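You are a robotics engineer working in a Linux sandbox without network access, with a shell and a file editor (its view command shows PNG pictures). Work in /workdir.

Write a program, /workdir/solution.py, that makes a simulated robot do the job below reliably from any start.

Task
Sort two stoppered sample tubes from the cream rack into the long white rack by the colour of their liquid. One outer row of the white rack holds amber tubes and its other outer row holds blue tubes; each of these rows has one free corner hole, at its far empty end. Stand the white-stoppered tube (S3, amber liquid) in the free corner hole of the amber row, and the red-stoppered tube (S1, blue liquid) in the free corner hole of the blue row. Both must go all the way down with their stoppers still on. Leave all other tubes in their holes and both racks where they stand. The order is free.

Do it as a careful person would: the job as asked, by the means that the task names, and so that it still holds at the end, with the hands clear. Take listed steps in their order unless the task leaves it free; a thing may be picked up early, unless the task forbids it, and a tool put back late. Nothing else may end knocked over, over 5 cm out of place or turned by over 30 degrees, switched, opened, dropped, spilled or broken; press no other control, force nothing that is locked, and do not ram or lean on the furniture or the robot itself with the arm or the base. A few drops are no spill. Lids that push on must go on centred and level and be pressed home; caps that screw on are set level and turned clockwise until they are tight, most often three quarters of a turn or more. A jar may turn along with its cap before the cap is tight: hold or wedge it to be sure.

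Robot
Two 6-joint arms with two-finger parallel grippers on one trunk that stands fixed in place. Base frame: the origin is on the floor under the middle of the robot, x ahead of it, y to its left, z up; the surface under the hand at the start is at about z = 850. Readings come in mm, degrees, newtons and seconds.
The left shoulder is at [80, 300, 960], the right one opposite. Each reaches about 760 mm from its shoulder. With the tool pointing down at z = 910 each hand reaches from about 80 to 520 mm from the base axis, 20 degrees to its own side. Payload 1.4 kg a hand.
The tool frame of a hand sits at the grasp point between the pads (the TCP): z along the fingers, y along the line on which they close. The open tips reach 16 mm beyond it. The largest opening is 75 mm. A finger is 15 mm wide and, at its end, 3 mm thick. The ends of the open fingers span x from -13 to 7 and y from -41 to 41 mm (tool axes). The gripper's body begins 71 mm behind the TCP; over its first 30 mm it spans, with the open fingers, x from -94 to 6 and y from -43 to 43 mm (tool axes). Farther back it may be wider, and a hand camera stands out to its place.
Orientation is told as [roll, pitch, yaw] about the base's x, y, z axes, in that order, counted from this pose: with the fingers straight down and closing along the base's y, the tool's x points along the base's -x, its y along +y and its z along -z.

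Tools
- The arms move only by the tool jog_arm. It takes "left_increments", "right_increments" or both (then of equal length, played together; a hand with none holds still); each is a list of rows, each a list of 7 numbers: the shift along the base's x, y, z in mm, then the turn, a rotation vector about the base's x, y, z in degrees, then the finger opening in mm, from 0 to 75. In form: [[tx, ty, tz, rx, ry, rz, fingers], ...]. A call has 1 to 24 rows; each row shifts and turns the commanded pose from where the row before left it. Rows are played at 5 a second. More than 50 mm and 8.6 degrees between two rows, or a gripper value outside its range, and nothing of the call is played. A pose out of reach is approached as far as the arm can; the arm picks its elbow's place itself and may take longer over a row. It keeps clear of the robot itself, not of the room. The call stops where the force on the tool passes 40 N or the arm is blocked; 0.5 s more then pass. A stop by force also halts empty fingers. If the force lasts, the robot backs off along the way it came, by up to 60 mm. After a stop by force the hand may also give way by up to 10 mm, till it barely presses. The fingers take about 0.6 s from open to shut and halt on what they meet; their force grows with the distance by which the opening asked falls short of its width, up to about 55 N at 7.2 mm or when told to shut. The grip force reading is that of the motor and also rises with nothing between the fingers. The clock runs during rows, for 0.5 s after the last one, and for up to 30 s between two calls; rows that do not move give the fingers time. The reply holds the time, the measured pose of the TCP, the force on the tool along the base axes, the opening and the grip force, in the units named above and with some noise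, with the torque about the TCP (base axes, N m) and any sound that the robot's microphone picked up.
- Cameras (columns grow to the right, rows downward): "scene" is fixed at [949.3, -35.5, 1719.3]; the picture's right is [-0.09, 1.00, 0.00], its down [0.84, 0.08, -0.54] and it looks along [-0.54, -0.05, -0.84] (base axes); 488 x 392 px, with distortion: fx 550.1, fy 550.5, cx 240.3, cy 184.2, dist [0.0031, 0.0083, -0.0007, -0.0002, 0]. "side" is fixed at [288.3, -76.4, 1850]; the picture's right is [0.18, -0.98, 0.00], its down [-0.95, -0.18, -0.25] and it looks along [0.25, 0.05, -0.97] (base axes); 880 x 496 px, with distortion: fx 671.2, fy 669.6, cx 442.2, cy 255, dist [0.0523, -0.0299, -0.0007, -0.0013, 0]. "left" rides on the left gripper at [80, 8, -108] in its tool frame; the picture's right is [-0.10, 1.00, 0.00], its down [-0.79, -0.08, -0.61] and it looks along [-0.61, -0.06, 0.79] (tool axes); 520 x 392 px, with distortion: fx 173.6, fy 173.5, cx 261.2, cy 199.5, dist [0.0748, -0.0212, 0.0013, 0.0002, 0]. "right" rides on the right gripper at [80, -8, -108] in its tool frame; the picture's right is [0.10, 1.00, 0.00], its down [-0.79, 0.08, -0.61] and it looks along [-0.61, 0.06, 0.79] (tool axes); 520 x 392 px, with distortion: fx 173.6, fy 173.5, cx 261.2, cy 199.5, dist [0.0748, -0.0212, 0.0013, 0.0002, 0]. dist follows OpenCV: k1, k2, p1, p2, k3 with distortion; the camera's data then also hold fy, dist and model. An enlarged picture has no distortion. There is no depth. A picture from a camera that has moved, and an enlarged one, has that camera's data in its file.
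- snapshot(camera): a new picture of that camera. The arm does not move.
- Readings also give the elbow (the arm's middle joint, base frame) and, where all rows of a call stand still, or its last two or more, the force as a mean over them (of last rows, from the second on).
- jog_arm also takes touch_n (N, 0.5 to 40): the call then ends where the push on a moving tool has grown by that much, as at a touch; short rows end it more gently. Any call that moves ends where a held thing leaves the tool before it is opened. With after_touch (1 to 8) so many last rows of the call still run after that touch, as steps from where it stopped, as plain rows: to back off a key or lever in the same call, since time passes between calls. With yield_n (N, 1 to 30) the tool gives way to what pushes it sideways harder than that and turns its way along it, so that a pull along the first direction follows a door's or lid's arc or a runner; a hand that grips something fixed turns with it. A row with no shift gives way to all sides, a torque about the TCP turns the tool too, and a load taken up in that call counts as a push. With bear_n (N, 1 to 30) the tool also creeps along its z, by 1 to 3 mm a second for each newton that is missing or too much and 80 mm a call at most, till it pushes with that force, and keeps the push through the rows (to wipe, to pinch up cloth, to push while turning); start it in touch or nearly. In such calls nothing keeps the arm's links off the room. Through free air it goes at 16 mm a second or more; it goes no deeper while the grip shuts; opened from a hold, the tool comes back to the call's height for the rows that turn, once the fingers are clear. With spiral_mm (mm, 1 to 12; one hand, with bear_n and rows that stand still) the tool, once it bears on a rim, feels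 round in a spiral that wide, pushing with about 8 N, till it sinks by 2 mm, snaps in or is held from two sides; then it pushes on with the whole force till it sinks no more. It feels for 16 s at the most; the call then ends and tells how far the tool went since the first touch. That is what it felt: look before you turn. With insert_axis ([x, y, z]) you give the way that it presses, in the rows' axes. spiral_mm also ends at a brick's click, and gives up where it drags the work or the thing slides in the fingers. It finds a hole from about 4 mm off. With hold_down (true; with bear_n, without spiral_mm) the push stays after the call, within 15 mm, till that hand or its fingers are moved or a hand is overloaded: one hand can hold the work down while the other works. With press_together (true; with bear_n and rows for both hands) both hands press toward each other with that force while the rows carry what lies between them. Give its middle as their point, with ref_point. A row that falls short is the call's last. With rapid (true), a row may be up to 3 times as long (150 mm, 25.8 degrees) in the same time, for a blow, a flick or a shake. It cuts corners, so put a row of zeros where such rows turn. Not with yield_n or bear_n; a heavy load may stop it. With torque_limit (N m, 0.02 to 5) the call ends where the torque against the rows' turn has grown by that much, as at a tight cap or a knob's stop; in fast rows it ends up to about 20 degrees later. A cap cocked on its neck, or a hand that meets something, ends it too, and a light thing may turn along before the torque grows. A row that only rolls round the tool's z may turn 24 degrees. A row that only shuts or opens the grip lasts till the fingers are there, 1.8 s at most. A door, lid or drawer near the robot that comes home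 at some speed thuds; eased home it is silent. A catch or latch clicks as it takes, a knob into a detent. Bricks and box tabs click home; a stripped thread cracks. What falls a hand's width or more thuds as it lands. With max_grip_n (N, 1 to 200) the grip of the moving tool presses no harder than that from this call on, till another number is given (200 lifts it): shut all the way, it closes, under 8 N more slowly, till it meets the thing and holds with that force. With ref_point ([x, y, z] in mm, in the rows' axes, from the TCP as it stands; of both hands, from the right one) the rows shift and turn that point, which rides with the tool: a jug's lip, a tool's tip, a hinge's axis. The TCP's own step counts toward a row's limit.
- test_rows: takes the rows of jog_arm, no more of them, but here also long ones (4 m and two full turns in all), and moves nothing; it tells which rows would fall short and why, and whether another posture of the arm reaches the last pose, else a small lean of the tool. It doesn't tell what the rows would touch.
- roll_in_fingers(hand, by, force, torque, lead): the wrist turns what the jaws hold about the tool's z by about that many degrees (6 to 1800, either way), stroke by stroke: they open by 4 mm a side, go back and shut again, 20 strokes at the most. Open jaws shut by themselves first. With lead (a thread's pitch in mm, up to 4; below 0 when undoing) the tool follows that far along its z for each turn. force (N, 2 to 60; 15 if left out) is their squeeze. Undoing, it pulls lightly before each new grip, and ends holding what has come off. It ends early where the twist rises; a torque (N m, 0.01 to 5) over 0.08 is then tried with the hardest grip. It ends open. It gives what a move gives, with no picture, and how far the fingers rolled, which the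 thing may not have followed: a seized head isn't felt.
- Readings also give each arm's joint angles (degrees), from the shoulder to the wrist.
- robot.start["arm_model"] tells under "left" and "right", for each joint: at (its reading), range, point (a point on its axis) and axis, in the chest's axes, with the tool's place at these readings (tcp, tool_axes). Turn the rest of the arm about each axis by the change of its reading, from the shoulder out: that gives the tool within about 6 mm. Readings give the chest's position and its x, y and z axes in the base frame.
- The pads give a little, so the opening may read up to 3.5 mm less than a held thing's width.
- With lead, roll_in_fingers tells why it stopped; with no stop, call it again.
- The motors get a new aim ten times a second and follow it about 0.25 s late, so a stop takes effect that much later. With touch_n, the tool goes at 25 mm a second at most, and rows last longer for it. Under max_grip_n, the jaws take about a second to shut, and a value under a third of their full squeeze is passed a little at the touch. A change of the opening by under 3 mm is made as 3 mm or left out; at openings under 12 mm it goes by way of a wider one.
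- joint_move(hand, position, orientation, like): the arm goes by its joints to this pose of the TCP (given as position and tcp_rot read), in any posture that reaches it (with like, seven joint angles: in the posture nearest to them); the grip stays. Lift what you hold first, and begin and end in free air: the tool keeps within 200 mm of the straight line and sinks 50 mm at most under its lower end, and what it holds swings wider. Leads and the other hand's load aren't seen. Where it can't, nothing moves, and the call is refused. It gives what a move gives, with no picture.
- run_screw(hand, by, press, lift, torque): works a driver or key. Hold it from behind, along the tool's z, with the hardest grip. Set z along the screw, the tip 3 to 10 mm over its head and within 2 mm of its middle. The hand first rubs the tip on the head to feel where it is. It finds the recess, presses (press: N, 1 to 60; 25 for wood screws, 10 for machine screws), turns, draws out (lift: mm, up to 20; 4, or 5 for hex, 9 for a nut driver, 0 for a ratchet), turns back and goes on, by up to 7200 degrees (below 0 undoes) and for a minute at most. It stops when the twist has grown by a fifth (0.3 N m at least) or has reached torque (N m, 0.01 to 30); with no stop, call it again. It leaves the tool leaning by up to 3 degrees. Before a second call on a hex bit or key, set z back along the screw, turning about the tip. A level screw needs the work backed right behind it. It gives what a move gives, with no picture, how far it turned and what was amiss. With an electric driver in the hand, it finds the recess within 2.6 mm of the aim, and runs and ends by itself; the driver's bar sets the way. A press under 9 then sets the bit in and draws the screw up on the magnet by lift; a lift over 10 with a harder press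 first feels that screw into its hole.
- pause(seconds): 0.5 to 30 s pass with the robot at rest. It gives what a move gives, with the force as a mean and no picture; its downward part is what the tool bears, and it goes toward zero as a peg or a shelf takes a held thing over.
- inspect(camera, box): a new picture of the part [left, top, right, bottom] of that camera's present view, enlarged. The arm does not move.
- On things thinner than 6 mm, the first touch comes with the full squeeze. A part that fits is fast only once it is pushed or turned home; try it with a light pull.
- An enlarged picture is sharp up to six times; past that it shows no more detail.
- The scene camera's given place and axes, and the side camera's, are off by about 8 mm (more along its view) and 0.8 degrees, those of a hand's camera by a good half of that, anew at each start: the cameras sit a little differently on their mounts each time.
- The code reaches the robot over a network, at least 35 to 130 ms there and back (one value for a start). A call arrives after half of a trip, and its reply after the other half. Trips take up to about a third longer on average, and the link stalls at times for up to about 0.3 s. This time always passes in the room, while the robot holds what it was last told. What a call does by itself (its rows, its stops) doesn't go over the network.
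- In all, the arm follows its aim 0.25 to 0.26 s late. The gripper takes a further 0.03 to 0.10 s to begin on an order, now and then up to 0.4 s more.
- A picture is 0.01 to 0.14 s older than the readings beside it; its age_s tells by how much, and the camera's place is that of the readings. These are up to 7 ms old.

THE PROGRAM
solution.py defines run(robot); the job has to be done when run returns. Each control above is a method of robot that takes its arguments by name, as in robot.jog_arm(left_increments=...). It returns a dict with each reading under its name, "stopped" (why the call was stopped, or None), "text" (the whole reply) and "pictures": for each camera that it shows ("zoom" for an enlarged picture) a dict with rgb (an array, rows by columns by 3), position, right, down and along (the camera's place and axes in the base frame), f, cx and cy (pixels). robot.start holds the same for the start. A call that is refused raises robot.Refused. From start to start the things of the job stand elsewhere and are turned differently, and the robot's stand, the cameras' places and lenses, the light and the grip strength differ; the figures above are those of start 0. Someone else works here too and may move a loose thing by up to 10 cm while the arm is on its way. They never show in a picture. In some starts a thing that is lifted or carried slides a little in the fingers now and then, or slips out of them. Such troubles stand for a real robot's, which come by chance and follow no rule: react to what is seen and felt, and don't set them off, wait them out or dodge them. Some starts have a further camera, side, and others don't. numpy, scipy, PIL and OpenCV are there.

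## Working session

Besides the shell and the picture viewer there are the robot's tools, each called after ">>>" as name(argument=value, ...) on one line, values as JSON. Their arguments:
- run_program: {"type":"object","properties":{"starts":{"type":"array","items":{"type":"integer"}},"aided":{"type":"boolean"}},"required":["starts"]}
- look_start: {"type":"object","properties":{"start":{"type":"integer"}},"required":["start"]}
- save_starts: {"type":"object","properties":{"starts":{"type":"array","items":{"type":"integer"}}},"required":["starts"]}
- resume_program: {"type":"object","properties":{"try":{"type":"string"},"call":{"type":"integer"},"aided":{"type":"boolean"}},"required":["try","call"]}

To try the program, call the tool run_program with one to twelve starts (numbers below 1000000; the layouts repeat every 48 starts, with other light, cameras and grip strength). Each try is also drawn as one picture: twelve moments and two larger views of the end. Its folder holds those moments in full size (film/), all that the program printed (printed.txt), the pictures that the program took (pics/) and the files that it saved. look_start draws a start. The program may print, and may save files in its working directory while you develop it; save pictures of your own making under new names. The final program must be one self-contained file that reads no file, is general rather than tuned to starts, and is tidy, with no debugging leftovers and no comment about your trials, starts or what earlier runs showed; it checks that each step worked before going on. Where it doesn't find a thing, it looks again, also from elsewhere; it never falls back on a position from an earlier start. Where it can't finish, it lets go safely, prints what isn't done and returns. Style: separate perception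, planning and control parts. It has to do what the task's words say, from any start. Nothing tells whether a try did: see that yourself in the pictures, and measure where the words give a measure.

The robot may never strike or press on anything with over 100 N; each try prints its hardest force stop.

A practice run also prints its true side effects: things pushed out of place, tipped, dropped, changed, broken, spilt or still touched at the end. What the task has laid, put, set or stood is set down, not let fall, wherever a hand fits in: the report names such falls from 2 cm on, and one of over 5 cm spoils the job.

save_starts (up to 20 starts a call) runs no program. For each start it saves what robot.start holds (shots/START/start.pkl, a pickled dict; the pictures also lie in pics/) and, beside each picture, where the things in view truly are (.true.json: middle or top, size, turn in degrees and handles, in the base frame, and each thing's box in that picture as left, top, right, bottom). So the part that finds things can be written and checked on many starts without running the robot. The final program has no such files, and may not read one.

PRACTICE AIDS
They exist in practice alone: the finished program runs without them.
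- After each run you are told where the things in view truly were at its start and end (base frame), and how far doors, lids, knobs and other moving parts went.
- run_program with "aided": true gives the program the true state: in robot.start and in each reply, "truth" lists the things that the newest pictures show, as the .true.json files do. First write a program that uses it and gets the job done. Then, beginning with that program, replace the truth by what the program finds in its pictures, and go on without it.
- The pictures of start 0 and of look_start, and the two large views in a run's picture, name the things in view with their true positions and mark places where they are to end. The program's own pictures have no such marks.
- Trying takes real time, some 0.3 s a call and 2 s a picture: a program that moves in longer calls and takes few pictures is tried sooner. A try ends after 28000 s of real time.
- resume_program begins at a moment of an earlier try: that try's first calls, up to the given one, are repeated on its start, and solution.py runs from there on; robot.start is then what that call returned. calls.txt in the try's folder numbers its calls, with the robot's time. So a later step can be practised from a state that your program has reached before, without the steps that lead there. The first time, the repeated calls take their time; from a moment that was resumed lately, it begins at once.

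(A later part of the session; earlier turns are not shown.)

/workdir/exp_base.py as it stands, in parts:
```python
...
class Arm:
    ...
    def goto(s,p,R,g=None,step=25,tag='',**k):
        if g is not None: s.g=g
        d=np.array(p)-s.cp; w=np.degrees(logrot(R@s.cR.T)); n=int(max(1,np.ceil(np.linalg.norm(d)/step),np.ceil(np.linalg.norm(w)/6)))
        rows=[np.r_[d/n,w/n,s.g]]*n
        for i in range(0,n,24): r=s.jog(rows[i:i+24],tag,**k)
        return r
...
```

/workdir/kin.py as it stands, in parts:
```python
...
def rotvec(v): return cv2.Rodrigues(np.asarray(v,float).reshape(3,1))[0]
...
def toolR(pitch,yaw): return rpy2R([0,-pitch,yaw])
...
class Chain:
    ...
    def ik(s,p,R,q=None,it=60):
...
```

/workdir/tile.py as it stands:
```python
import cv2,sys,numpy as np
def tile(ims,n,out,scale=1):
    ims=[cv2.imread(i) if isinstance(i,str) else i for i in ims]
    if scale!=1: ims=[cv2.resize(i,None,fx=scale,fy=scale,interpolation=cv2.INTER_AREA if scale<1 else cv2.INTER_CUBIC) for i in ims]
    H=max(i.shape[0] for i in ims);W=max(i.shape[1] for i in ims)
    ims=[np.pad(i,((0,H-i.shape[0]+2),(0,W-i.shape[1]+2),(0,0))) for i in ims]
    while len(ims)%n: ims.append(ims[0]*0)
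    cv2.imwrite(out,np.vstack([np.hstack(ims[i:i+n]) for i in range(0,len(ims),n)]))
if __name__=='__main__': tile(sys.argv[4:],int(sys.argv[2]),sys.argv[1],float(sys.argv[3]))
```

View /workdir/v/a.png

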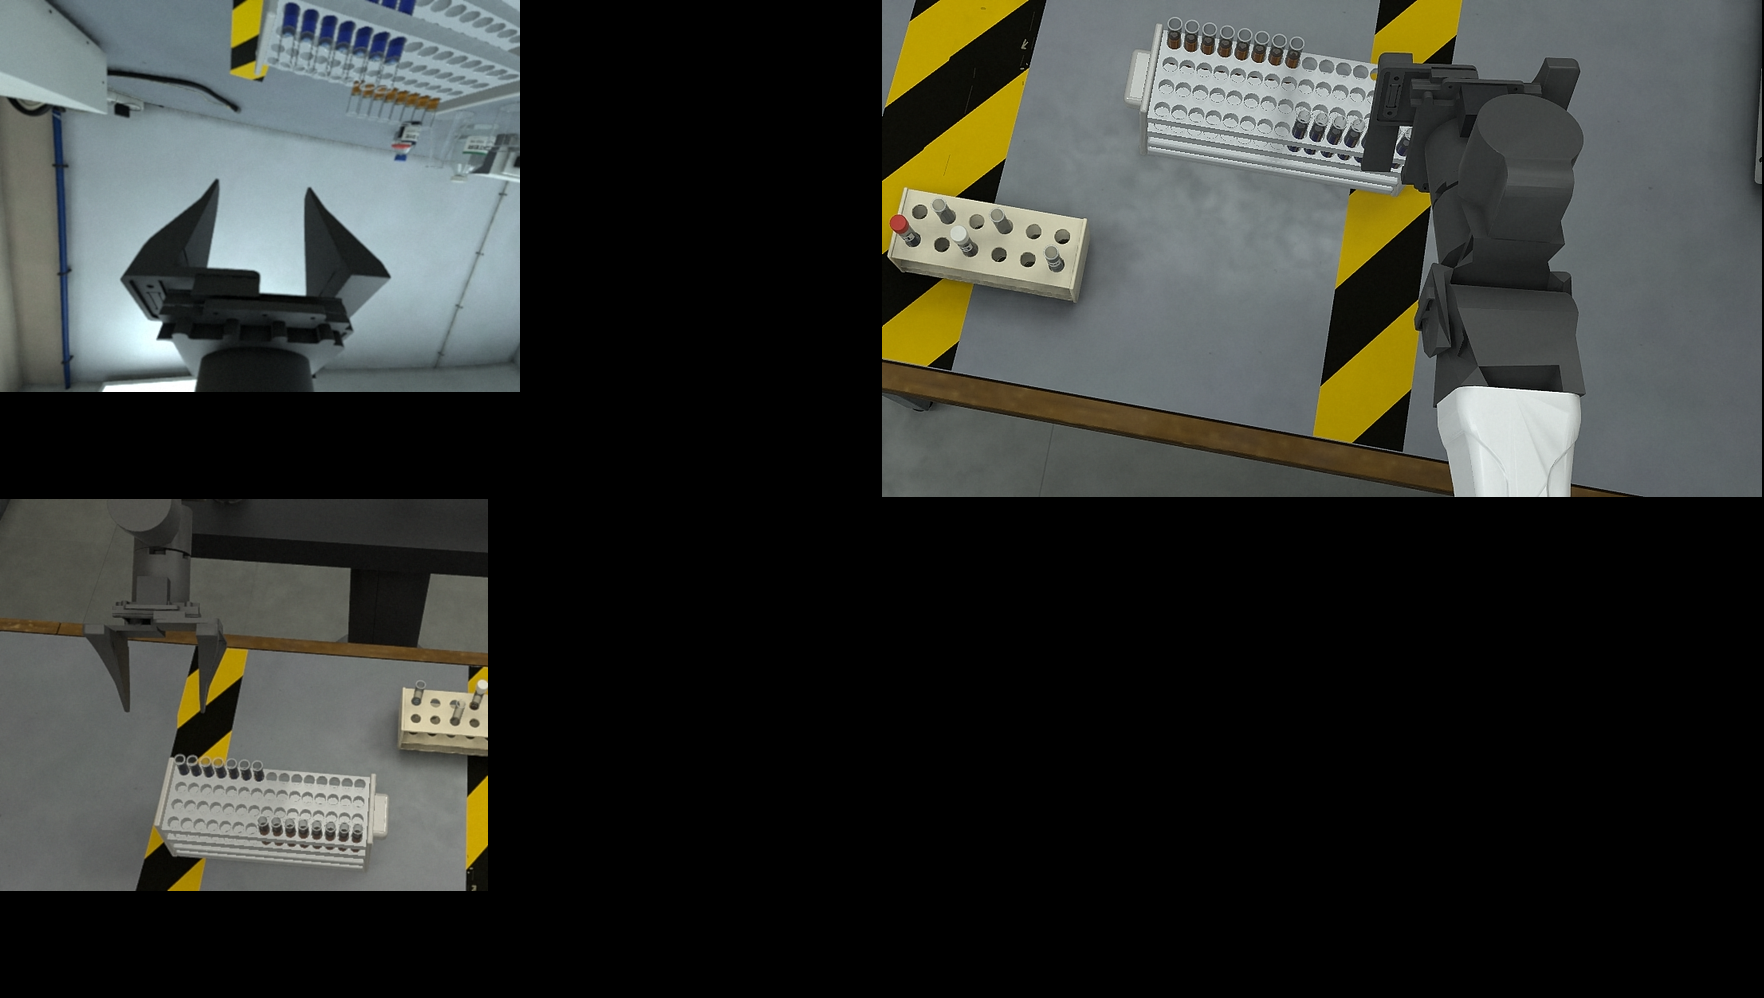

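```bash
cd /workdir; cat > plot.py <<'E'
import cv2,numpy as np
COL=[(255,0,0),(0,150,0),(0,0,255),(0,160,200),(200,0,200),(0,0,0),(200,200,0)]
def plot(series,W=1400,H=170,title='',x=None):
    im=np.full((H,W,3),255,np.uint8); a=np.concatenate([np.asarray(s,float) for s in series]); lo,hi=np.nanmin(a),np.nanmax(a); hi+=1e-9
    Y=lambda v:H-8-(v-lo)/(hi-lo)*(H-16)
    if lo<0<hi: cv2.line(im,(0,int(Y(0))),(W,int(Y(0))),(200,200,200))
    for s,c in zip(series,COL):
        p=np.c_[np.linspace(5,W-5,len(s)),Y(np.asarray(s,float))].astype(np.int32); cv2.polylines(im,[p],False,c,1,cv2.LINE_AA)
        for q in p: cv2.circle(im,tuple(int(v) for v in q),1,c,-1)
    cv2.putText(im,f'{title} [{lo:.2f},{hi:.2f}]',(5,14),0,.5,(0,0,0)); im[-1]=0
    return im
E
python3 - <<'E'
import pickle,sys
from kin import *
from plot import *
log,shots=pickle.load(open('runs/004_start0/out.pkl','rb'))
d=pickle.load(open('shots/0/start.pkl','rb')); c=Chain(d,'right')
L=[l for l in log[4:]]
qc=np.degrees([c.ik(l['cp'],l['cR'],l['q'])[0] for l in L]); qm=np.degrees([c.ik(l['p'],l['R'],l['q'])[0] for l in L]); qr=np.degrees([l['q'] for l in L])
print(np.round((qm-qr).mean(0),2),np.round((qm-qr).std(0),3))
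cv2.imwrite('v/a.png',np.vstack([plot([qc[:,j]-qc[0,j],qm[:,j]-qc[0,j],qm[:,j]-qc[:,j]],title='J%d'%(j+1)) for j in range(6)]))
print(np.diff([l['t'] for l in L])[:10])
E
```

```text
[ 0.02  0.02 -0.06  0.05  0.02  0.01] [0.032 0.044 0.081 0.067 0.06  0.034]
[0.8 0.8 0.8 0.7 0.8 0.7 0.8 0.8 0.7 0.8]
```

View /workdir/v/a.png

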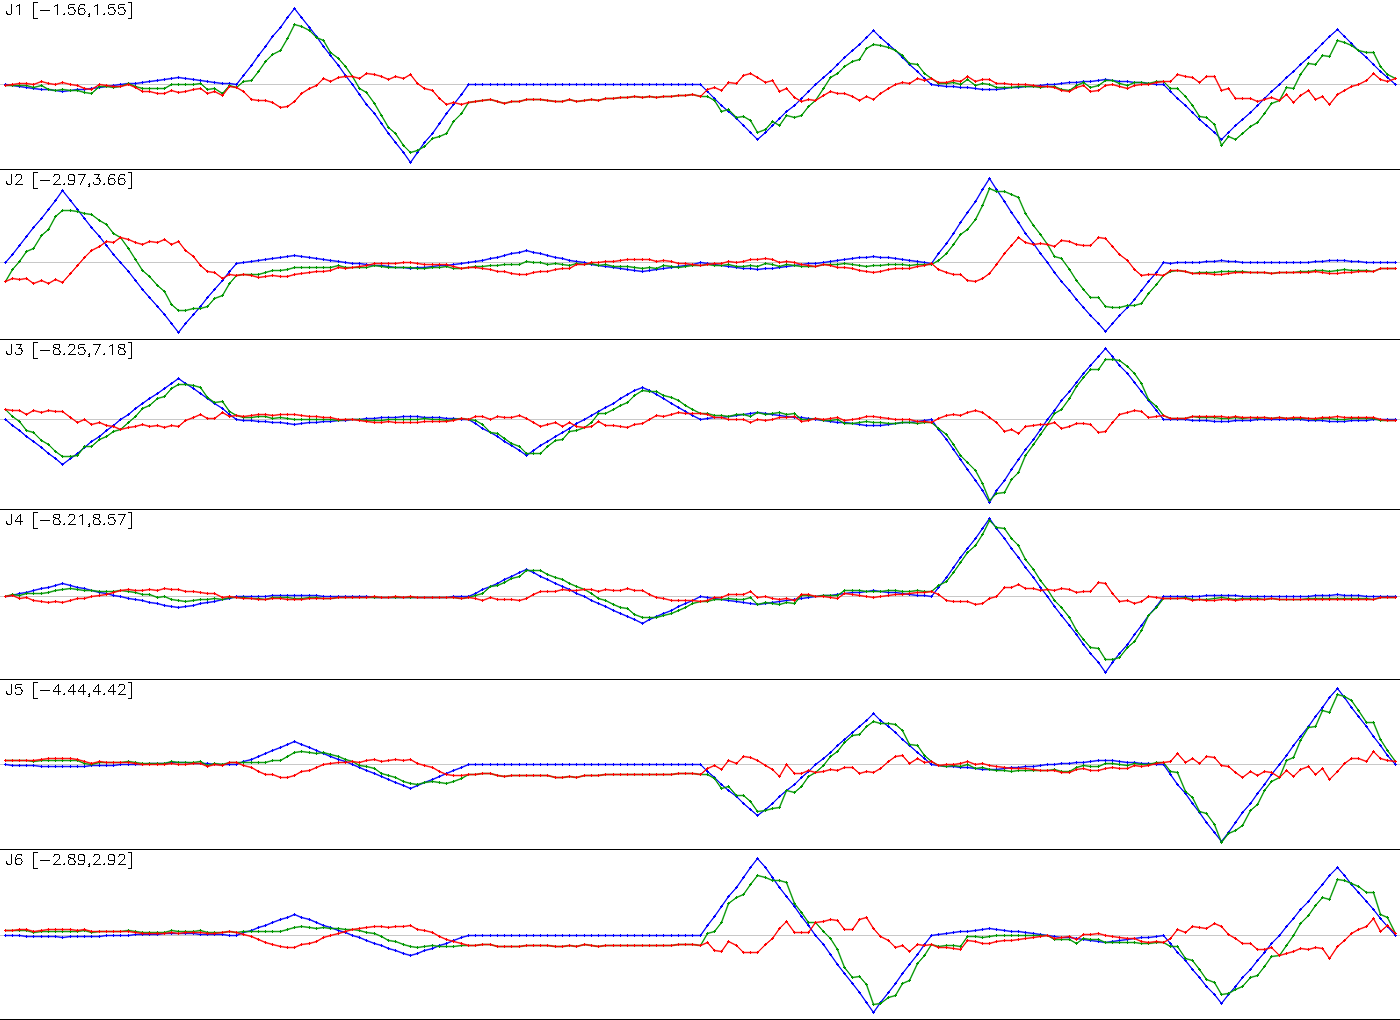

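```bash
cd /workdir; cat >> exp_base.py <<'E'
def proj(pic,P):
    d=np.atleast_2d(P)-pic['position']; z=d@pic['along']
    return np.c_[pic['cx']+pic['f']*(d@pic['right'])/z,pic['cy']+pic['f']*(d@pic['down'])/z]
def look_pose(target,dist,elev,az,off=14):
    e,a=np.radians([elev,az]); v=np.array([np.cos(e)*np.cos(a),np.cos(e)*np.sin(a),-np.sin(e)])
    R=toolR(90-elev-off,az); return np.array(target)-dist*v-R@[80,0,-108],R
def boxat(pic,P,zoom):
    H,W=pic['rgb'].shape[:2]; u,v=proj(pic,P)[0]; w,h=W/zoom/2,H/zoom/2
    u=np.clip(u,w,W-w);v=np.clip(v,h,H-h); return [float(u-w),float(v-h),float(u+w),float(v+h)]
E
cat > exp2.py <<'E'
def run(robot):
    np.set_printoptions(precision=1,suppress=True,linewidth=150)
    log=[];shots=[]
    A=Arm(robot,'right',log);B=Arm(robot,'left',log)
    def shot(arm,P,zooms,tag):
        cam=arm.h
        r=robot.snapshot(camera=cam); pic=r['pictures'][cam]; shots.append((tag,cam,pic,arm.p,arm.R,arm.q))
        for z in zooms:
            r=robot.inspect(camera=cam,box=boxat(pic,P,z)); shots.append((tag,cam,r['pictures']['zoom'],arm.p,arm.R,arm.q))
    def visit(arm,P,d,e,a,zooms,tag):
        p,R=look_pose(P,d,e,a); q,err=arm.ch.ik(p,R,arm.q); print(tag,p,err)
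        if err<1: arm.goto(p,R); shot(arm,P,zooms,tag)
    A.goto(A.cp+[0,0,90],A.cR);B.goto(B.cp+[0,0,90],B.cR)
    B.goto([400,330,1080],toolR(40,0)); A.goto([400,-300,1080],toolR(40,0))
    W=np.array([559,-100,940.]);C=np.array([396,140,900.])
    visit(A,W,260,35,10,[2],'w1')
    visit(A,W+[0,-100,0],200,50,0,[2],'w2')
    visit(A,W+[0,-100,-20],260,25,50,[2],'w3')
    visit(A,W+[0,-50,-30],260,20,5,[2],'w4')
    visit(A,C,260,30,55,[3],'c1')
    visit(A,C,260,45,70,[3],'c2')
    A.goto([350,-300,1080],toolR(40,0))
    visit(B,C,220,45,-30,[2.5],'c3')
    visit(B,C,210,35,-5,[2.5],'c4')
    visit(B,W+[0,80,0],260,35,-50,[2.5],'w5')
    visit(B,W+[0,80,0],220,50,-30,[2],'w6')
    visit(B,W+[0,80,-30],260,22,-25,[2],'w7')
    try: 
        r=robot.inspect(camera='left',box=[100,-60,400,160]); print({k:v for k,v in r['pictures']['zoom'].items() if k!='rgb'})
    except Exception as e: print(e)
    pickle.dump((log,shots),open('out.pkl','wb'))
E
cat kin.py exp_base.py exp2.py > solution.py
```

```text
(no output)
```

>>> run_program(starts=[9])

```text
start 9: the program ran to its end; ended at 33 s after 36 calls; force stops 0; side effects: none; picture: runs/005_start9/film.png
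truly, at the start (base frame, mm): sample tube middle [383.0, 154.0, 905.0], turned -90.0 degrees; white rack back row hole 15 top [592.0, -206.0, 887.0], turned -90.0 degrees; sample tube middle [383.0, 206.0, 905.0], turned -90.0 degrees; white rack front row hole 1 top [526.0, 6.0, 887.0], turned -90.0 degrees; tube stopper middle [383.0, 206.0, 957.0], turned -90.0 degrees; glass test tube middle [408.0, 179.0, 905.0], turned -90.0 degrees; cream tube rack middle [396.0, 140.0, 881.0], turned -90.0 degrees; tube stopper middle [383.0, 154.0, 957.0], turned -90.0 degrees; glass test tube middle [528.0, -206.0, 937.0], turned -90.0 degrees; glass test tube middle [408.0, 128.0, 905.0], turned -90.0 degrees; glass test tube middle [528.0, -191.0, 937.0], turned -90.0 degrees; glass test tube middle [528.0, -176.0, 937.0], turned -90.0 degrees; glass test tube middle [528.0, -161.0, 937.0], turned -90.0 degrees; glass test tube middle [527.0, -145.0, 937.0], turned -90.0 degrees; glass test tube middle [527.0, -130.0, 937.0], turned -90.0 degrees; blank tube middle [383.0, 76.0, 905.0], turned -90.0 degrees
truly, at the end (base frame, mm): sample tube middle [383.0, 154.0, 905.0], turned -90.0 degrees; white rack back row hole 15 top [592.0, -206.0, 887.0], turned -90.0 degrees; sample tube middle [383.0, 206.0, 905.0], turned -90.0 degrees; white rack front row hole 1 top [526.0, 6.0, 887.0], turned -90.0 degrees; blank tube middle [383.0, 76.0, 905.0], turned -90.0 degrees; glass test tube middle [592.0, 7.0, 937.0], turned -90.0 degrees; glass test tube middle [592.0, -8.0, 937.0], turned -90.0 degrees; glass test tube middle [408.0, 128.0, 905.0], turned -90.0 degrees; glass test tube middle [592.0, -23.0, 937.0], turned -90.0 degrees; tube stopper middle [383.0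, 154.0, 957.0], turned -90.0 degrees; glass test tube middle [592.0, -39.0, 937.0], turned -90.0 degrees; glass test tube middle [592.0, -54.0, 937.0], turned -90.0 degrees; glass test tube middle [527.0, -115.0, 937.0], turned -90.0 degrees; glass test tube middle [592.0, -69.0, 937.0], turned -90.0 degrees; cream tube rack middle [396.0, 140.0, 881.0], turned -90.0 degrees; glass test tube middle [592.0, -84.0, 937.0], turned -90.0 degrees
w1 [ 478.5 -114.2 1060.1] 0.0003402191729344859
w2 [ 549.7 -200.  1031.2] 0.03445445062254513
w3 [ 493.8 -277.6 1024.1] 0.0008682144840372379
w4 [ 449.4 -159.6 1004.9] 0.0023617258295269717
c1 [ 343.3   64.7 1012.5] 0.0002117888973781207
c2 [ 375.6   83.9 1032.5] 0.007276737602873782
c3 [ 368.8  155.7 1004.2] 4.785489854392247e-05
c4 [355.4 143.6 991.4] 0.005901050615987091
w5 [ 506.5   42.6 1060.1] 0.0033451682144397836
w6 [ 539.8   -8.9 1046.5] 68.55878673487169
w7 [ 462.3   25.1 1008.6] 0.012235379054181072
-60 is not a number from 0 to 392
```

```bash
cd /workdir; python3 - <<'E'
import pickle
from tile import *
log,shots=pickle.load(open('runs/005_start9/out.pkl','rb'))
z=[s for s in shots if 'dist' not in s[2]]
ims=[]
for s in z:
    im=np.ascontiguousarray(s[2]['rgb'][::-1,::-1,::-1]); cv2.putText(im,s[0],(5,20),0,.7,(0,0,255),2); ims.append(im)
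tile([i for i,s in zip(ims,z) if s[0][0]=='w'],3,'v/a.png',1.15)
tile([i for i,s in zip(ims,z) if s[0][0]=='c'],2,'v/b.png',1.15)
E
```

```text
(no output)
```

View /workdir/v/a.png

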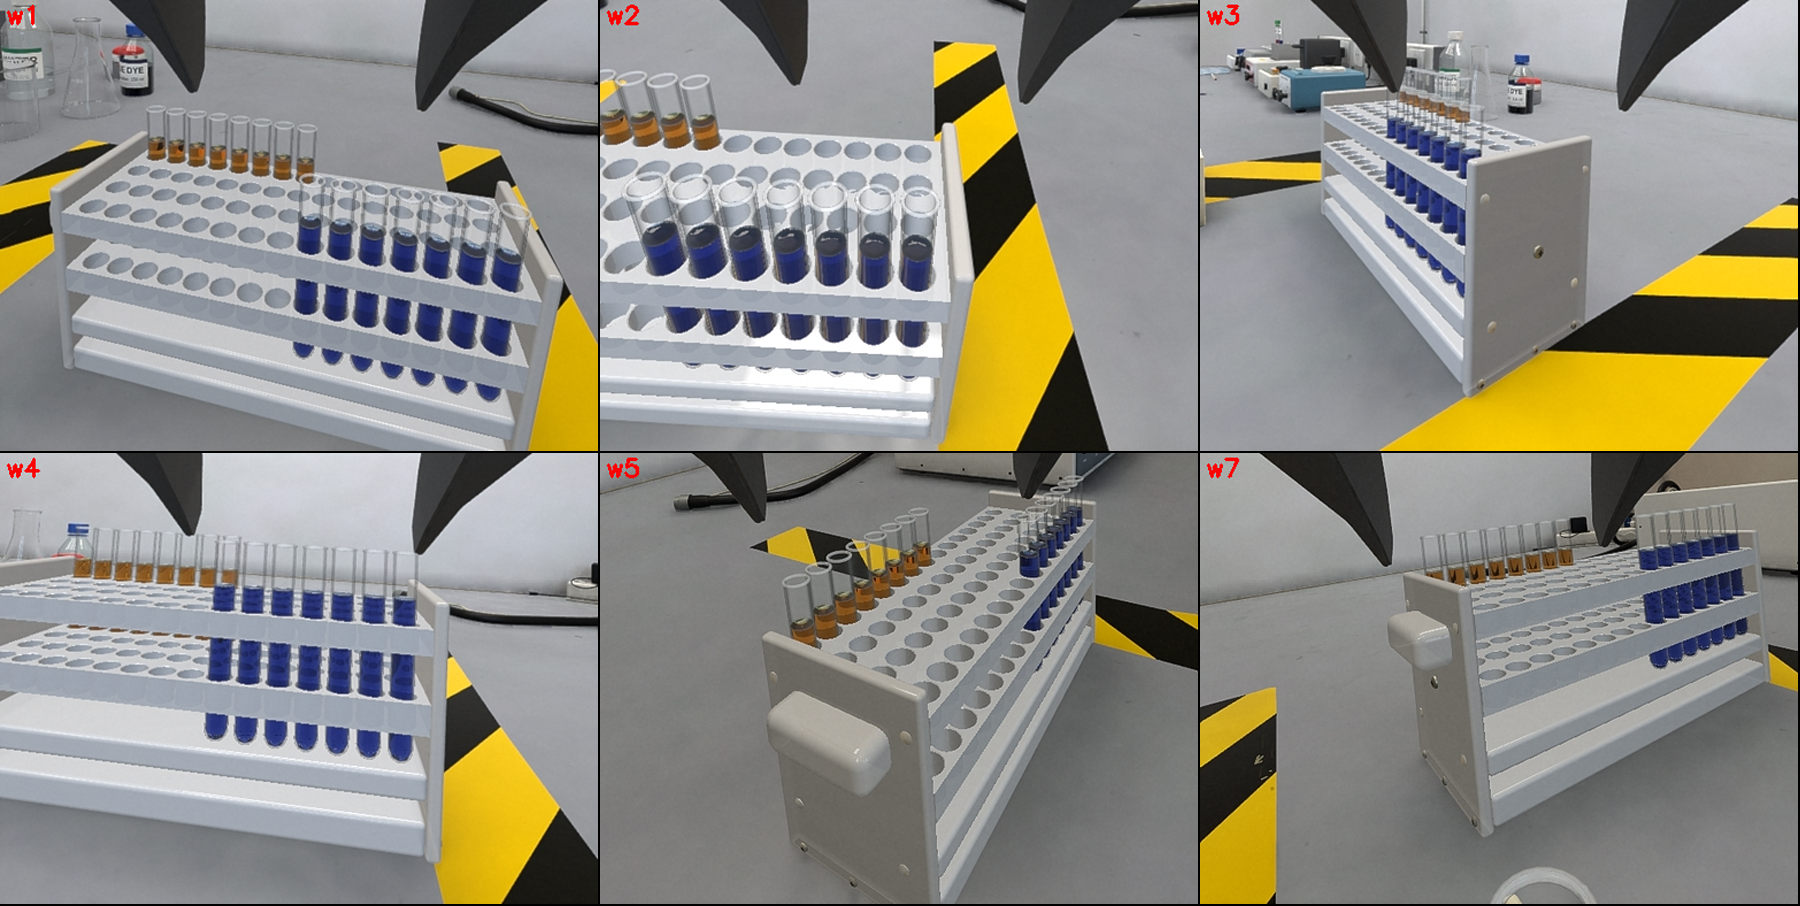

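View /workdir/v/b.png

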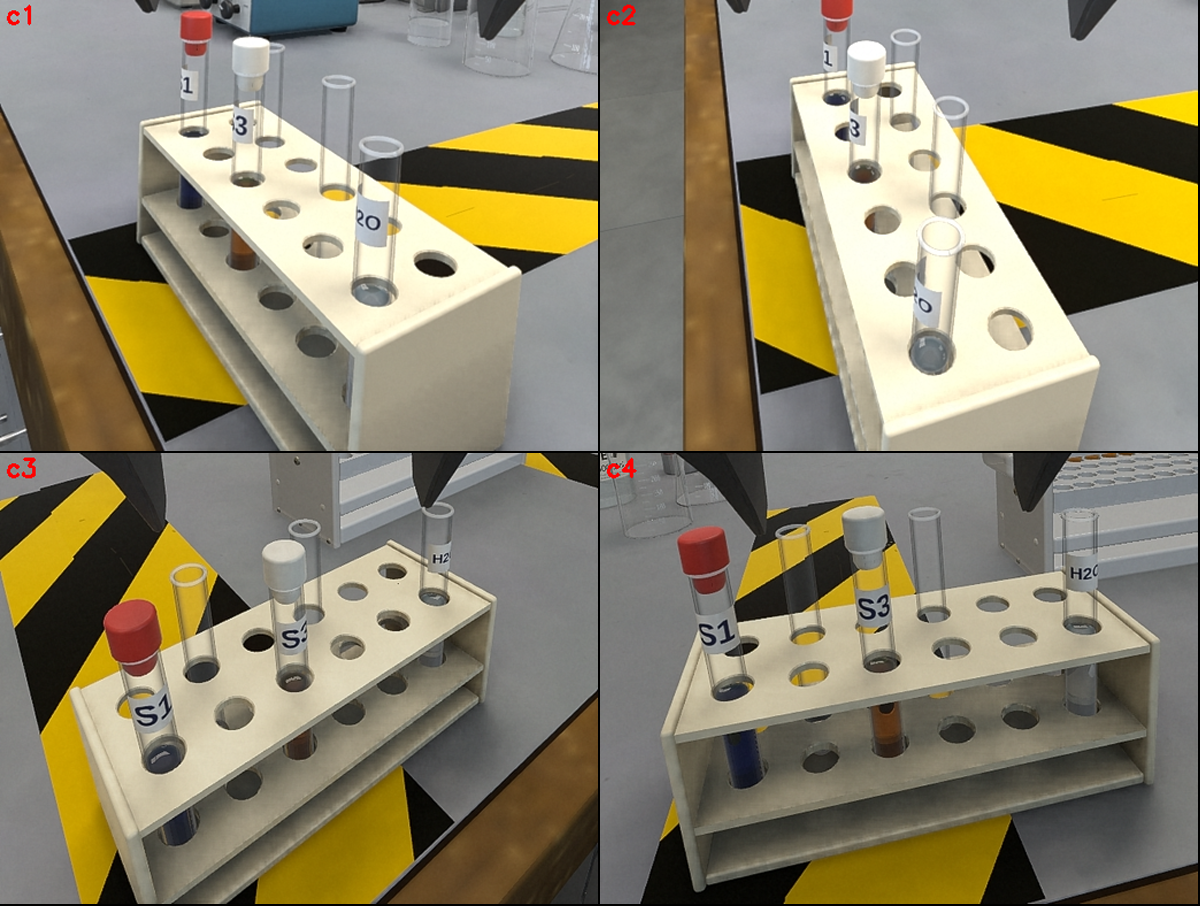

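```bash
cd /workdir; cat > geo1.py <<'E'
import pickle
from kin import *
from scipy.optimize import least_squares
np.set_printoptions(precision=1,suppress=True,linewidth=170)
log,shots=pickle.load(open('runs/005_start9/out.pkl','rb'))
Z={s[0]:s[2] for s in shots if 'dist' not in s[2]}
def und(p,off): return np.array([519,391])-((np.array(p)-off+.5)/1.15-.5)
def fit(obs,G0,org):
    keys=list(G0); tags=list(obs)
    def res(x):
        g=dict(zip(keys,x)); out=[]
        for i,t in enumerate(tags):
            pic=Z[t]; d=x[len(keys)+6*i:][:6]; R=rotvec(d[:3])@np.c_[pic['right'],pic['down'],pic['along']]; c=pic['position']+d[3:]
            for e,p in obs[t][1]:
                P=np.array(eval(e,{'Y':lambda k:106-(k-1)*212/14},g))+org; v=R.T@(P-c)
                out+=list(np.array([pic['cx'],pic['cy']])+pic['f']*v[:2]/v[2]-und(p,obs[t][0]))
        return np.r_[out,(x[:len(keys)]-list(G0.values()))*.01]
    r=least_squares(res,np.r_[list(G0.values()),np.zeros(6*len(tags))],loss='soft_l1')
    print({k:round(float(v),1) for k,v in zip(keys,r.x)},np.sqrt(np.mean(r.fun**2)))
    o={}
    for i,t in enumerate(tags):
        d=r.x[len(keys)+6*i:][:6]; pic=Z[t]; R=np.c_[pic['right'],pic['down'],pic['along']]
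        print(t,np.degrees(d[:3]),d[3:],'in cam axes',np.degrees(R.T@d[:3])); o[t]=d
    return o
w={'w1':((0,0),[('-33,Y(1),zt',(91,207)),('-11,Y(1),zt',(118,187)),('11,Y(1),zt',(138,171)),('-33,Y(8),zt',(280,240)),('-33,Y(1),zm',(96,261)),('-33,Y(8),zm',(277,298)),
('33,Y(1),137.5',(156,109)),('33,Y(8),137.5',(307,129)),('-32,Y(9),137.5',(312,181)),('-32,Y(15),137.5',(515,210)),('-32,Y(9),38',(302,357)),('-32,Y(15),38',(488,400)),
('-w,yi,zt',(68,211)),('-w,yi,zt-t',(69,225)),('-w,-yi,zt',(535,299)),('-w,-yi,zt-t',(532,322)),('-w,yi,zm',(69,264)),('-w,yi,zm-t',(70,278)),('-w,-yi,zm',(525,370)),('-w,-yi,zm-t',(522,392)),
('-43,yo-2,115',(57,190)),('43,yo-2,115',(145,135)),('-43,yo-2,0',(68,368)),('-43,2-yo,115',(553,280)),('43,2-yo,115',(502,184))]),
'w4':((0,453),[('-32,Y(9),137.5',(229,541)),('-32,Y(15),137.5',(406,554)),('-32,Y(9),38',(215,739)),('-32,Y(15),38',(401,760)),('-w,-yi,zt',(433,631)),('-w,-yi,zt-t',(431,657)),('-w,-yi,zm',(428,712)),('-w,-yi,zm-t',(427,736)),
('-wf,-yi,f1',(423,775)),('-wf,-yi,f0',(423,795)),('-wf,-yi,b1',(422,824)),('-wf,-yi,b0',(421,851)),('-43,2-yo,115',(441,604)),('-43,2-yo,0',(433,860)),('33,Y(1),137.5',(82,527))]),
'w3':((1200,0),[('-43,-yo,115.5',(1474,162)),('43,-yo,115.5',(1591,137)),('-43,-yo,0',(1470,395)),('43,-yo,0',(1585,318)),('-43,yo,115.5',(1322,93)),('-43,yo,0',(1323,213))]),
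'w5':((600,453),[('43,yo,115.5',(763,636)),('-43,yo,115.5',(918,692)),('43,yo,0',(790,848)),('33,Y(1),137.5',(796,581)),('33,Y(8),137.5',(919,513)),('43,2-yo,115',(992,493)),('-43,2-yo,115',(1093,507)),('-43,2-yo,0',(1095,652))]),
'w7':((1200,453),[('43,yo,115.5',(1404,574)),('-43,yo,115.5',(1464,590)),('43,yo,0',(1424,757)),('-43,yo,0',(1487,834)),('-43,2-yo,115',(1756,532)),('-43,2-yo,0',(1767,683)),('-w,yi,zt',(1474,611)),('-w,yi,zt-t',(1476,635)),('-w,yi,zm',(1481,690))])}
o=fit(w,dict(zt=105,zm=72,t=10,w=42,yi=119,yo=125,wf=41,f1=37,f0=27,b1=15,b0=3),np.array([559,-100,850.]))
c={'c3':((0,453),[('-a,b*2.5,zt',(163,757)),('-a,b*1.5,zt',(235,713)),('-a,b*.5,zt',(294,680)),('-a,-b*.5,zt',(346,648)),('-a,-b*1.5,zt',(393,621)),('-a,-b*2.5,zt',(434,597)),('a,-b*2.5,zt',(392,571)),('a,b*.5,zt',(258,640)),('a,-b*1.5,zt',(352,591)),
('-13,66,116',(131,611)),('-13,14,116',(283,550)),('-13,-64,105',(438,510)),('12,39,105',(189,575)),('12,-12,105',(304,527)),('-a,b*1.5,zm',(244,783)),('-a,-b*.5,zm',(348,712)),('-a,-b*1.5,zm',(392,683)),('-33,-82,62',(495,600)),('33,-82,62',(390,543)),('33,82,62',(74,690)),('-33,-82,0',(486,703))]),
'c4':((600,453),[('-a,b*2.5,zt',(732,690)),('-a,b*1.5,zt',(809,674)),('-a,b*.5,zt',(881,661)),('-a,-b*.5,zt',(951,648)),('-a,-b*1.5,zt',(1018,636)),('-a,-b*2.5,zt',(1083,625)),('a,-b*2.5,zt',(1049,595)),('a,-b*1.5,zt',(992,604)),('a,b*1.5,zt',(806,636)),
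('-13,66,116',(701,535)),('-13,14,116',(864,514)),('-13,-64,105',(1080,513)),('12,39,105',(792,531)),('12,-12,105',(925,514)),('-a,b*1.5,zm',(820,756)),('-a,-b*.5,zm',(957,729)),('-a,-b*1.5,zm',(1020,716)),('-w,yi,zt',(676,734)),('-w,-yi,zt',(1148,642)),('-w,yi,zm',(695,826)),('-w,-yi,zm',(1146,730)),('-w,yi,zb',(707,872)),('-w,-yi,zb',(1143,775)),('-33,82,0',(698,891)),('-33,-82,0',(1150,785))]),
'c1':((0,0),[('-a,b*2.5,zt',(194,132)),('-a,b*1.5,zt',(219,154)),('-a,b*.5,zt',(247,179)),('-a,-b*.5,zt',(281,209)),('-a,-b*1.5,zt',(323,245)),('-a,-b*2.5,zt',(374,290)),('a,-b*2.5,zt',(435,264)),('a,b*.5,zt',(301,164)),('-13,66,116',(196,15)),('-13,14,116',(250,43)),('-13,-64,105',(381,146)),('-a,-b*.5,zm',(276,297)),('-a,-b*1.5,zm',(316,341))]),
'c2':((600,0),[('-a,b*2.5,zt',(836,98)),('-a,b*.5,zt',(864,172)),('-a,-b*.5,zt',(882,220)),('-a,-b*2.5,zt',(932,352)),('a,-b*2.5,zt',(1010,329)),('a,b*.5,zt',(924,160)),('-13,14,116',(866,50)),('-13,-64,105',(939,235)),('12,39,105',(905,37))])}
o.update(fit(c,dict(a=13,b=26,zt=60,zm=28,zb=5,w=31,yi=80),np.array([396,140,850.])))
pickle.dump(o,open('geo_init.pkl','wb'))
E
python3 geo1.py
```

```text
{'zt': 102.5, 'zm': 66.6, 't': 11.2, 'w': 40.0, 'yi': 117.1, 'yo': 122.6, 'wf': 35.7, 'f1': 34.1, 'f0': 25.0, 'b1': 11.7, 'b0': -0.6} 1.4565291661593036
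w1 [ 0.9 -0.5 -1.9] [-3.3  1.1 -6.8] in cam axes [-0.6 -1.7  1.1]
w4 [ 1.4  1.7 -3.5] [0.9 9.7 1.5] in cam axes [ 1.7 -3.5  1.4]
w3 [ 0.1  3.6 -2.6] [-10.4   7.   -0.1] in cam axes [ 2.3 -2.4  3. ]
w5 [-0.  -0.7 -0.8] [-6.2  9.1 -7.7] in cam axes [-0.5 -0.6  0.7]
w7 [ 1.6  0.5 -0.8] [-5.7 11.4 -5.4] in cam axes [ 1.2 -1.   1.1]
{'a': 13.0, 'b': 26.1, 'zt': 59.9, 'zm': 24.9, 'zb': 5.1, 'w': 31.5, 'yi': 79.7} 0.8150034016863034
c3 [ 0.8  0.3 -0.5] [-5.9  6.8  0.4] in cam axes [ 0.7 -0.3  0.7]
c4 [ 1.6  1.6 -0.2] [-5.1  4.3  0.5] in cam axes [ 1.8 -0.   1.3]
c1 [-0.4  1.7 -2.8] [-5.3  1.4 -2.5] in cam axes [ 1.5 -2.6  1.4]
c2 [-1.2  1.4 -2.7] [-7.   1.6 -2.8] in cam axes [ 1.7 -2.1  1.9]
```

```bash
cd /workdir; mkdir -p src; cat > src/a_geometry.py <<'E'
"""Moves two stoppered tubes from the cream rack to their corner holes in the white rack.

Parts: geometry, object models, perception, planning, control, and the job itself.
Lengths are in mm; angles are in radians unless a name or a comment says degrees.
"""
import itertools

import cv2
import numpy as np
from scipy import fft, ndimage, optimize
from scipy.spatial.transform import Rotation

# ----------------------------------------------------------------------------- geometry

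UP = np.array([0.0, 0.0, 1.0])
TOOL_DOWN = np.diag([-1.0, 1.0, -1.0])


def unit(v):
    v = np.asarray(v, float)
    return v / np.maximum(np.linalg.norm(v, axis=-1, keepdims=True), 1e-12)


def turn(vector):
    """Rotation matrix of a rotation vector."""
    return cv2.Rodrigues(np.asarray(vector, float).reshape(3, 1))[0]


def turn_vector(matrix):
    return Rotation.from_matrix(matrix).as_rotvec()


def frame(rotation=None, origin=(0, 0, 0)):
    """A 4 x 4 pose."""
    pose = np.eye(4)
    if rotation is not None:
        u, _, vt = np.linalg.svd(rotation)
        pose[:3, :3] = u @ vt
    pose[:3, 3] = origin
    return pose


def inverse(pose):
    return frame(pose[:3, :3].T, -pose[:3, :3].T @ pose[:3, 3])


def apply(pose, points):
    return np.asarray(points, float) @ pose[:3, :3].T + pose[:3, 3]


def nudge(step, centre=(0, 0, 0)):
    """The motion that turns by step[3:] about centre and shifts by step[:3]."""
    pose = np.eye(4)
    pose[:3, :3] = turn(step[3:])
    pose[:3, 3] = centre - pose[:3, :3] @ centre + step[:3]
    return pose


def difference(a, b):
    """Shift and rotation vector that take pose b to pose a."""
    return np.r_[a[:3, 3] - b[:3, 3], turn_vector(a[:3, :3] @ b[:3, :3].T)]


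def tool_rotation(pitch, yaw, roll=0.0):
    """Tool axes for angles in degrees; pitch 0 points down and pitch 90 ahead."""
    return Rotation.from_euler("xyz", [roll, -pitch, yaw], degrees=True).as_matrix() @ TOOL_DOWN
E
cat > trk.py <<'E'
exec(open('/workdir/src/a_geometry.py').read())
class View:
    def __init__(self, picture):
        self.rgb = np.ascontiguousarray(picture["rgb"])
        self.height, self.width = self.rgb.shape[:2]
        self.f = float(picture["f"])
        self.centre = np.array([picture["cx"], picture["cy"]], float)
        self.pose = frame(np.c_[picture["right"], picture["down"], picture["along"]], picture["position"])
        self._grad = {}
    def pixels(self, points):
        return self.centre + self.f * points[..., :2] / np.maximum(points[..., 2:], 1e-3)
    def inside(self, uv, margin=2):
        return ((uv >= margin) & (uv <= [self.width - 1 - margin, self.height - 1 - margin])).all(-1)
    def gradients(self, blur):
        if blur not in self._grad:
            image = np.log(cv2.GaussianBlur(self.rgb.astype(np.float32), (0, 0), blur) + 25)
            self._grad[blur] = [cv2.Sobel(image, cv2.CV_32F, dx, 1 - dx) * (blur / 8) for dx in (1, 0)]
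        return self._grad[blur]
def sample(image, uv):
    flat=np.asarray(uv,np.float32).reshape(-1,2); n=len(flat)
    m=np.zeros((-(-n//1024)*1024,2),np.float32); m[:n]=flat
    out=cv2.remap(image,m.reshape(-1,1024,2),None,cv2.INTER_LINEAR,borderMode=cv2.BORDER_CONSTANT)
    return out.reshape((-1,)+image.shape[2:])[:n].reshape(uv.shape[:-1]+image.shape[2:])
def line(a,b,step=4):
    a,b=np.array(a,float),np.array(b,float); n=max(2,int(round(np.linalg.norm(b-a)/step)))
    return a+np.outer((np.arange(n)+.5)/n,b-a),np.tile(unit(b-a),(n,1))
def hidden(P,eye,boxes,tubes):
    d=eye-P; d=np.where(np.abs(d)<1e-6,1e-6,d); out=np.zeros(len(P),bool)
    for lo,hi in boxes:
        a,b=(np.array(lo)+.15-P)/d,(np.array(hi)-.15-P)/d
        t0,t1=np.minimum(a,b).max(1),np.maximum(a,b).min(1); out|=(t0<t1)&(t1>0)&(t0<1)
    for x,y,z0,z1,r in tubes:
        o=P[:,:2]-[x,y]; A=(d[:,:2]**2).sum(1); t=-(o*d[:,:2]).sum(1)/A
        h=r*r-((o+t[:,None]*d[:,:2])**2).sum(1); w=np.sqrt(np.maximum(h,0)/A)
        a,b=(z0-P[:,2])/d[:,2],(z1-P[:,2])/d[:,2]
        out|=(h>0)&(np.maximum(np.maximum(t-w,np.minimum(a,b)),0)<np.minimum(t+w,np.maximum(a,b)))
    return out
def rim(x,y,z,r,n=12):
    a=(np.arange(n)+.5)*2*np.pi/n
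    return np.c_[x+r*np.cos(a),y+r*np.sin(a),np.full(n,z)],np.c_[-np.sin(a),np.cos(a),np.zeros(n)]
def white(g):
    E=[];ys=(np.arange(15)-7)*-g['py'];xs=(np.arange(4)-1.5)*g['px']
    boxes=[((-g['w'],-g['yi'],z-g['t']),(g['w'],g['yi'],z)) for z in (g['zt'],g['zm'])]
    for z in (g['zt'],g['zm']):
        E+=[rim(x,y,z,g['r']) for x in xs for y in ys]
        E+=[line((s*g['w'],-115,zz),(s*g['w'],115,zz)) for s in(-1,1) for zz in (z,z-g['t'])]
    for s in (-1,1):
        boxes.append(((-g['we'],min(s*g['yi'],s*g['yo']),0),(g['we'],max(s*g['yi'],s*g['yo']),g['ze'])))
        for y in (g['yi'],g['yo']):
            E.append(line((-40,s*y,g['ze']),(40,s*y,g['ze'])))
            E+=[line((k*g['we'],s*y,4),(k*g['we'],s*y,112)) for k in(-1,1)]
        E+=[line((-38,s*g['yi'],z),(38,s*g['yi'],z)) for z in (g['zt'],g['zm'])]
        E+=[line((s*g['wf'],-115,g[k]),(s*g['wf'],115,g[k])) for k in('f0','f1','b0','b1')]
    boxes+=[((-g['wf'],-g['yi'],g[a]),(g['wf'],g['yi'],g[b])) for a,b in(('f0','f1'),('b0','b1'))]
    boxes.append(((-24,124,92),(24,143,110)))
    tubes=[(xs[3],y,37,138,6.5) for y in ys[:8]]+[(xs[0]+1,y,37,138,6.5) for y in ys[8:]]
    return np.vstack([e[0] for e in E]),np.vstack([e[1] for e in E]),boxes,tubes
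def cream(g):
    E=[];ys=(np.arange(6)-2.5)*-g['py'];xs=[-g['a'],g['a']];boxes=[]
    for z in (g['zt'],g['zm'],g['zb']):
        boxes.append(((-g['w'],-g['yi'],z-g['t']),(g['w'],g['yi'],z)))
        if z!=g['zb']: E+=[rim(x,y,z,g['r'],16) for x in xs for y in ys]
        E+=[line((s*g['w'],-78,zz),(s*g['w'],78,zz)) for s in(-1,1) for zz in (z,z-g['t'])]
    for s in (-1,1):
        boxes.append(((-g['we'],min(s*g['yi'],s*g['yo']),0),(g['we'],max(s*g['yi'],s*g['yo']),g['ze'])))
        for y in (g['yi'],g['yo']):
            E.append(line((-30,s*y,g['ze']),(30,s*y,g['ze'])))
            E+=[line((k*g['we'],s*y,3),(k*g['we'],s*y,59)) for k in(-1,1)]
    tubes=[(xs[i],ys[j],5,116 if j<3 and i==0 else 105,6.5) for i,j in((0,0),(0,2),(0,5),(1,1),(1,3))]
    return np.vstack([e[0] for e in E]),np.vstack([e[1] for e in E]),boxes,tubes
def match(view,T,P,D,reach,blur=1.0):
    X=apply(T,P); uv=view.pixels(X); t=unit(view.pixels(X+.1*D@T[:3,:3].T)-uv); n=np.c_[-t[:,1],t[:,0]]
    s=np.linspace(-reach,reach,2*int(np.ceil(reach/blur*1.5))+1); at=uv[:,None]+s[None,:,None]*n[:,None]
    gx,gy=[sample(g,at) for g in view.gradients(blur)]
    gn=np.linalg.norm(gx*n[:,None,:1]+gy*n[:,None,1:],axis=-1); gt=np.linalg.norm(gx*t[:,None,:1]+gy*t[:,None,1:],axis=-1)
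    mid=gn[:,1:-1]; peak=(mid>=gn[:,:-2])&(mid>gn[:,2:])&(mid>2*gt[:,1:-1])
    w=peak*mid/(mid+.02)*np.exp(-(s[1:-1]/reach)**2*1.5); k=w.argmax(1); i=np.arange(len(P))
    a,b,c=gn[i,k],gn[i,k+1],gn[i,k+2]; off=s[k+1]+(s[1]-s[0])*np.clip(.5*(a-c)/np.minimum(a-2*b+c,-1e-9),-.5,.5)
    return uv+off[:,None]*n,n,peak[i,k]*b/(b+.02)*view.inside(uv,3)
def draw(view,T,P,up=2,col=(0,0,255),im=None):
    if im is None: im=cv2.resize(view.rgb[:,:,::-1],None,fx=up,fy=up,interpolation=cv2.INTER_CUBIC)
    for u in (view.pixels(apply(T,P))+.5)*up-.5:
        if np.abs(u).max()<5000: cv2.circle(im,tuple((u*16).astype(int).tolist()),16,col,-1,cv2.LINE_AA,4)
    return im
E
cat > geo2.py <<'E'
from trk import *
import pickle
from tile import tile
np.set_printoptions(precision=1,suppress=True,linewidth=170)
log,shots=pickle.load(open('runs/005_start9/out.pkl','rb')); init=pickle.load(open('geo_init.pkl','rb'))
Z={s[0]:View(s[2]) for s in shots if 'dist' not in s[2]}
for model,G,fix,org,pre in ((white,dict(px=22,r=6.8,zt=103.5,zm=68,t=11,w=41,yi=118,yo=124,wf=38,f1=37,f0=27,b1=14,b0=2,we=42.5,ze=115.5),dict(py=212/14),[559,-100,850],'w'),(cream,dict(a=13,r=7,zt=60,zm=25,zb=5,w=31.5,yi=80,yo=84,we=33,ze=62,t=2.5),dict(py=26),[396,140,850],'c')):
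    T={t:inverse(frame(turn(d[:3])@Z[t].pose[:3,:3],Z[t].pose[:3,3]+d[3:]))@frame(None,org) for t,d in init.items() if t[0]==pre}
    if pre=='w':
        for t in T: T[t]=T[t]@frame(None,[0,0,-1])
    keys=list(G);tags=list(T)
    for it,reach in enumerate([6,6,5,5,4,4,3,3,3,2.5,2.5,2.5]):
        P,D,B,U=model({**G,**fix}); M={}
        for t in tags:
            vis=np.flatnonzero(~hidden(P,inverse(T[t])[:3,3],B,U)); m,n,w=match(Z[t],T[t],P[vis],D[vis],reach); ok=w>.2; M[t]=(vis[ok],m[ok],n[ok],w[ok])
        def res(x):
            P=model({**dict(zip(keys,x)),**fix})[0]; o=[]
            for i,t in enumerate(tags):
                vis,m,n,w=M[t]; o.append(w*((Z[t].pixels(apply(T[t]@nudge(x[len(keys)+6*i:][:6]),P[vis]))-m)*n).sum(1))
            return np.r_[np.concatenate(o),(x[:len(keys)]-list(G.values()))*(.5 if it>1 else 30)]
        r=optimize.least_squares(res,np.r_[list(G.values()),np.zeros(6*len(tags))],loss='cauchy',f_scale=reach/6,max_nfev=6,x_scale='jac')
        G=dict(zip(keys,r.x))
        for i,t in enumerate(tags): T[t]=T[t]@nudge(r.x[len(keys)+6*i:][:6])
    print({k:round(float(v),2) for k,v in G.items()},np.median(np.abs(r.fun)))
    P,D,B,U=model({**G,**fix})
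    ims=[draw(Z[t],T[t],P[~hidden(P,inverse(T[t])[:3,3],B,U)])[::-1,::-1] for t in (['w1','w5'] if pre=='w' else ['c3','c4'])]
    tile(ims,2,f'v/{pre}.png'); pickle.dump((G,T),open(f'geo_{pre}.pkl','wb'))
E
python3 geo2.py
```

```text
{'px': 21.47, 'r': 6.47, 'zt': 101.76, 'zm': 67.87, 't': 13.78, 'w': 41.99, 'yi': 117.62, 'yo': 124.54, 'wf': 41.63, 'f1': 35.13, 'f0': 25.6, 'b1': 14.25, 'b0': 2.06, 'we': 41.43, 'ze': 113.75} 0.18499153138905383
{'a': 13.07, 'r': 6.78, 'zt': 60.13, 'zm': 25.04, 'zb': 4.41, 'w': 32.01, 'yi': 80.51, 'yo': 83.95, 'we': 32.35, 'ze': 61.73, 't': 3.03} 0.21482339138213022
```

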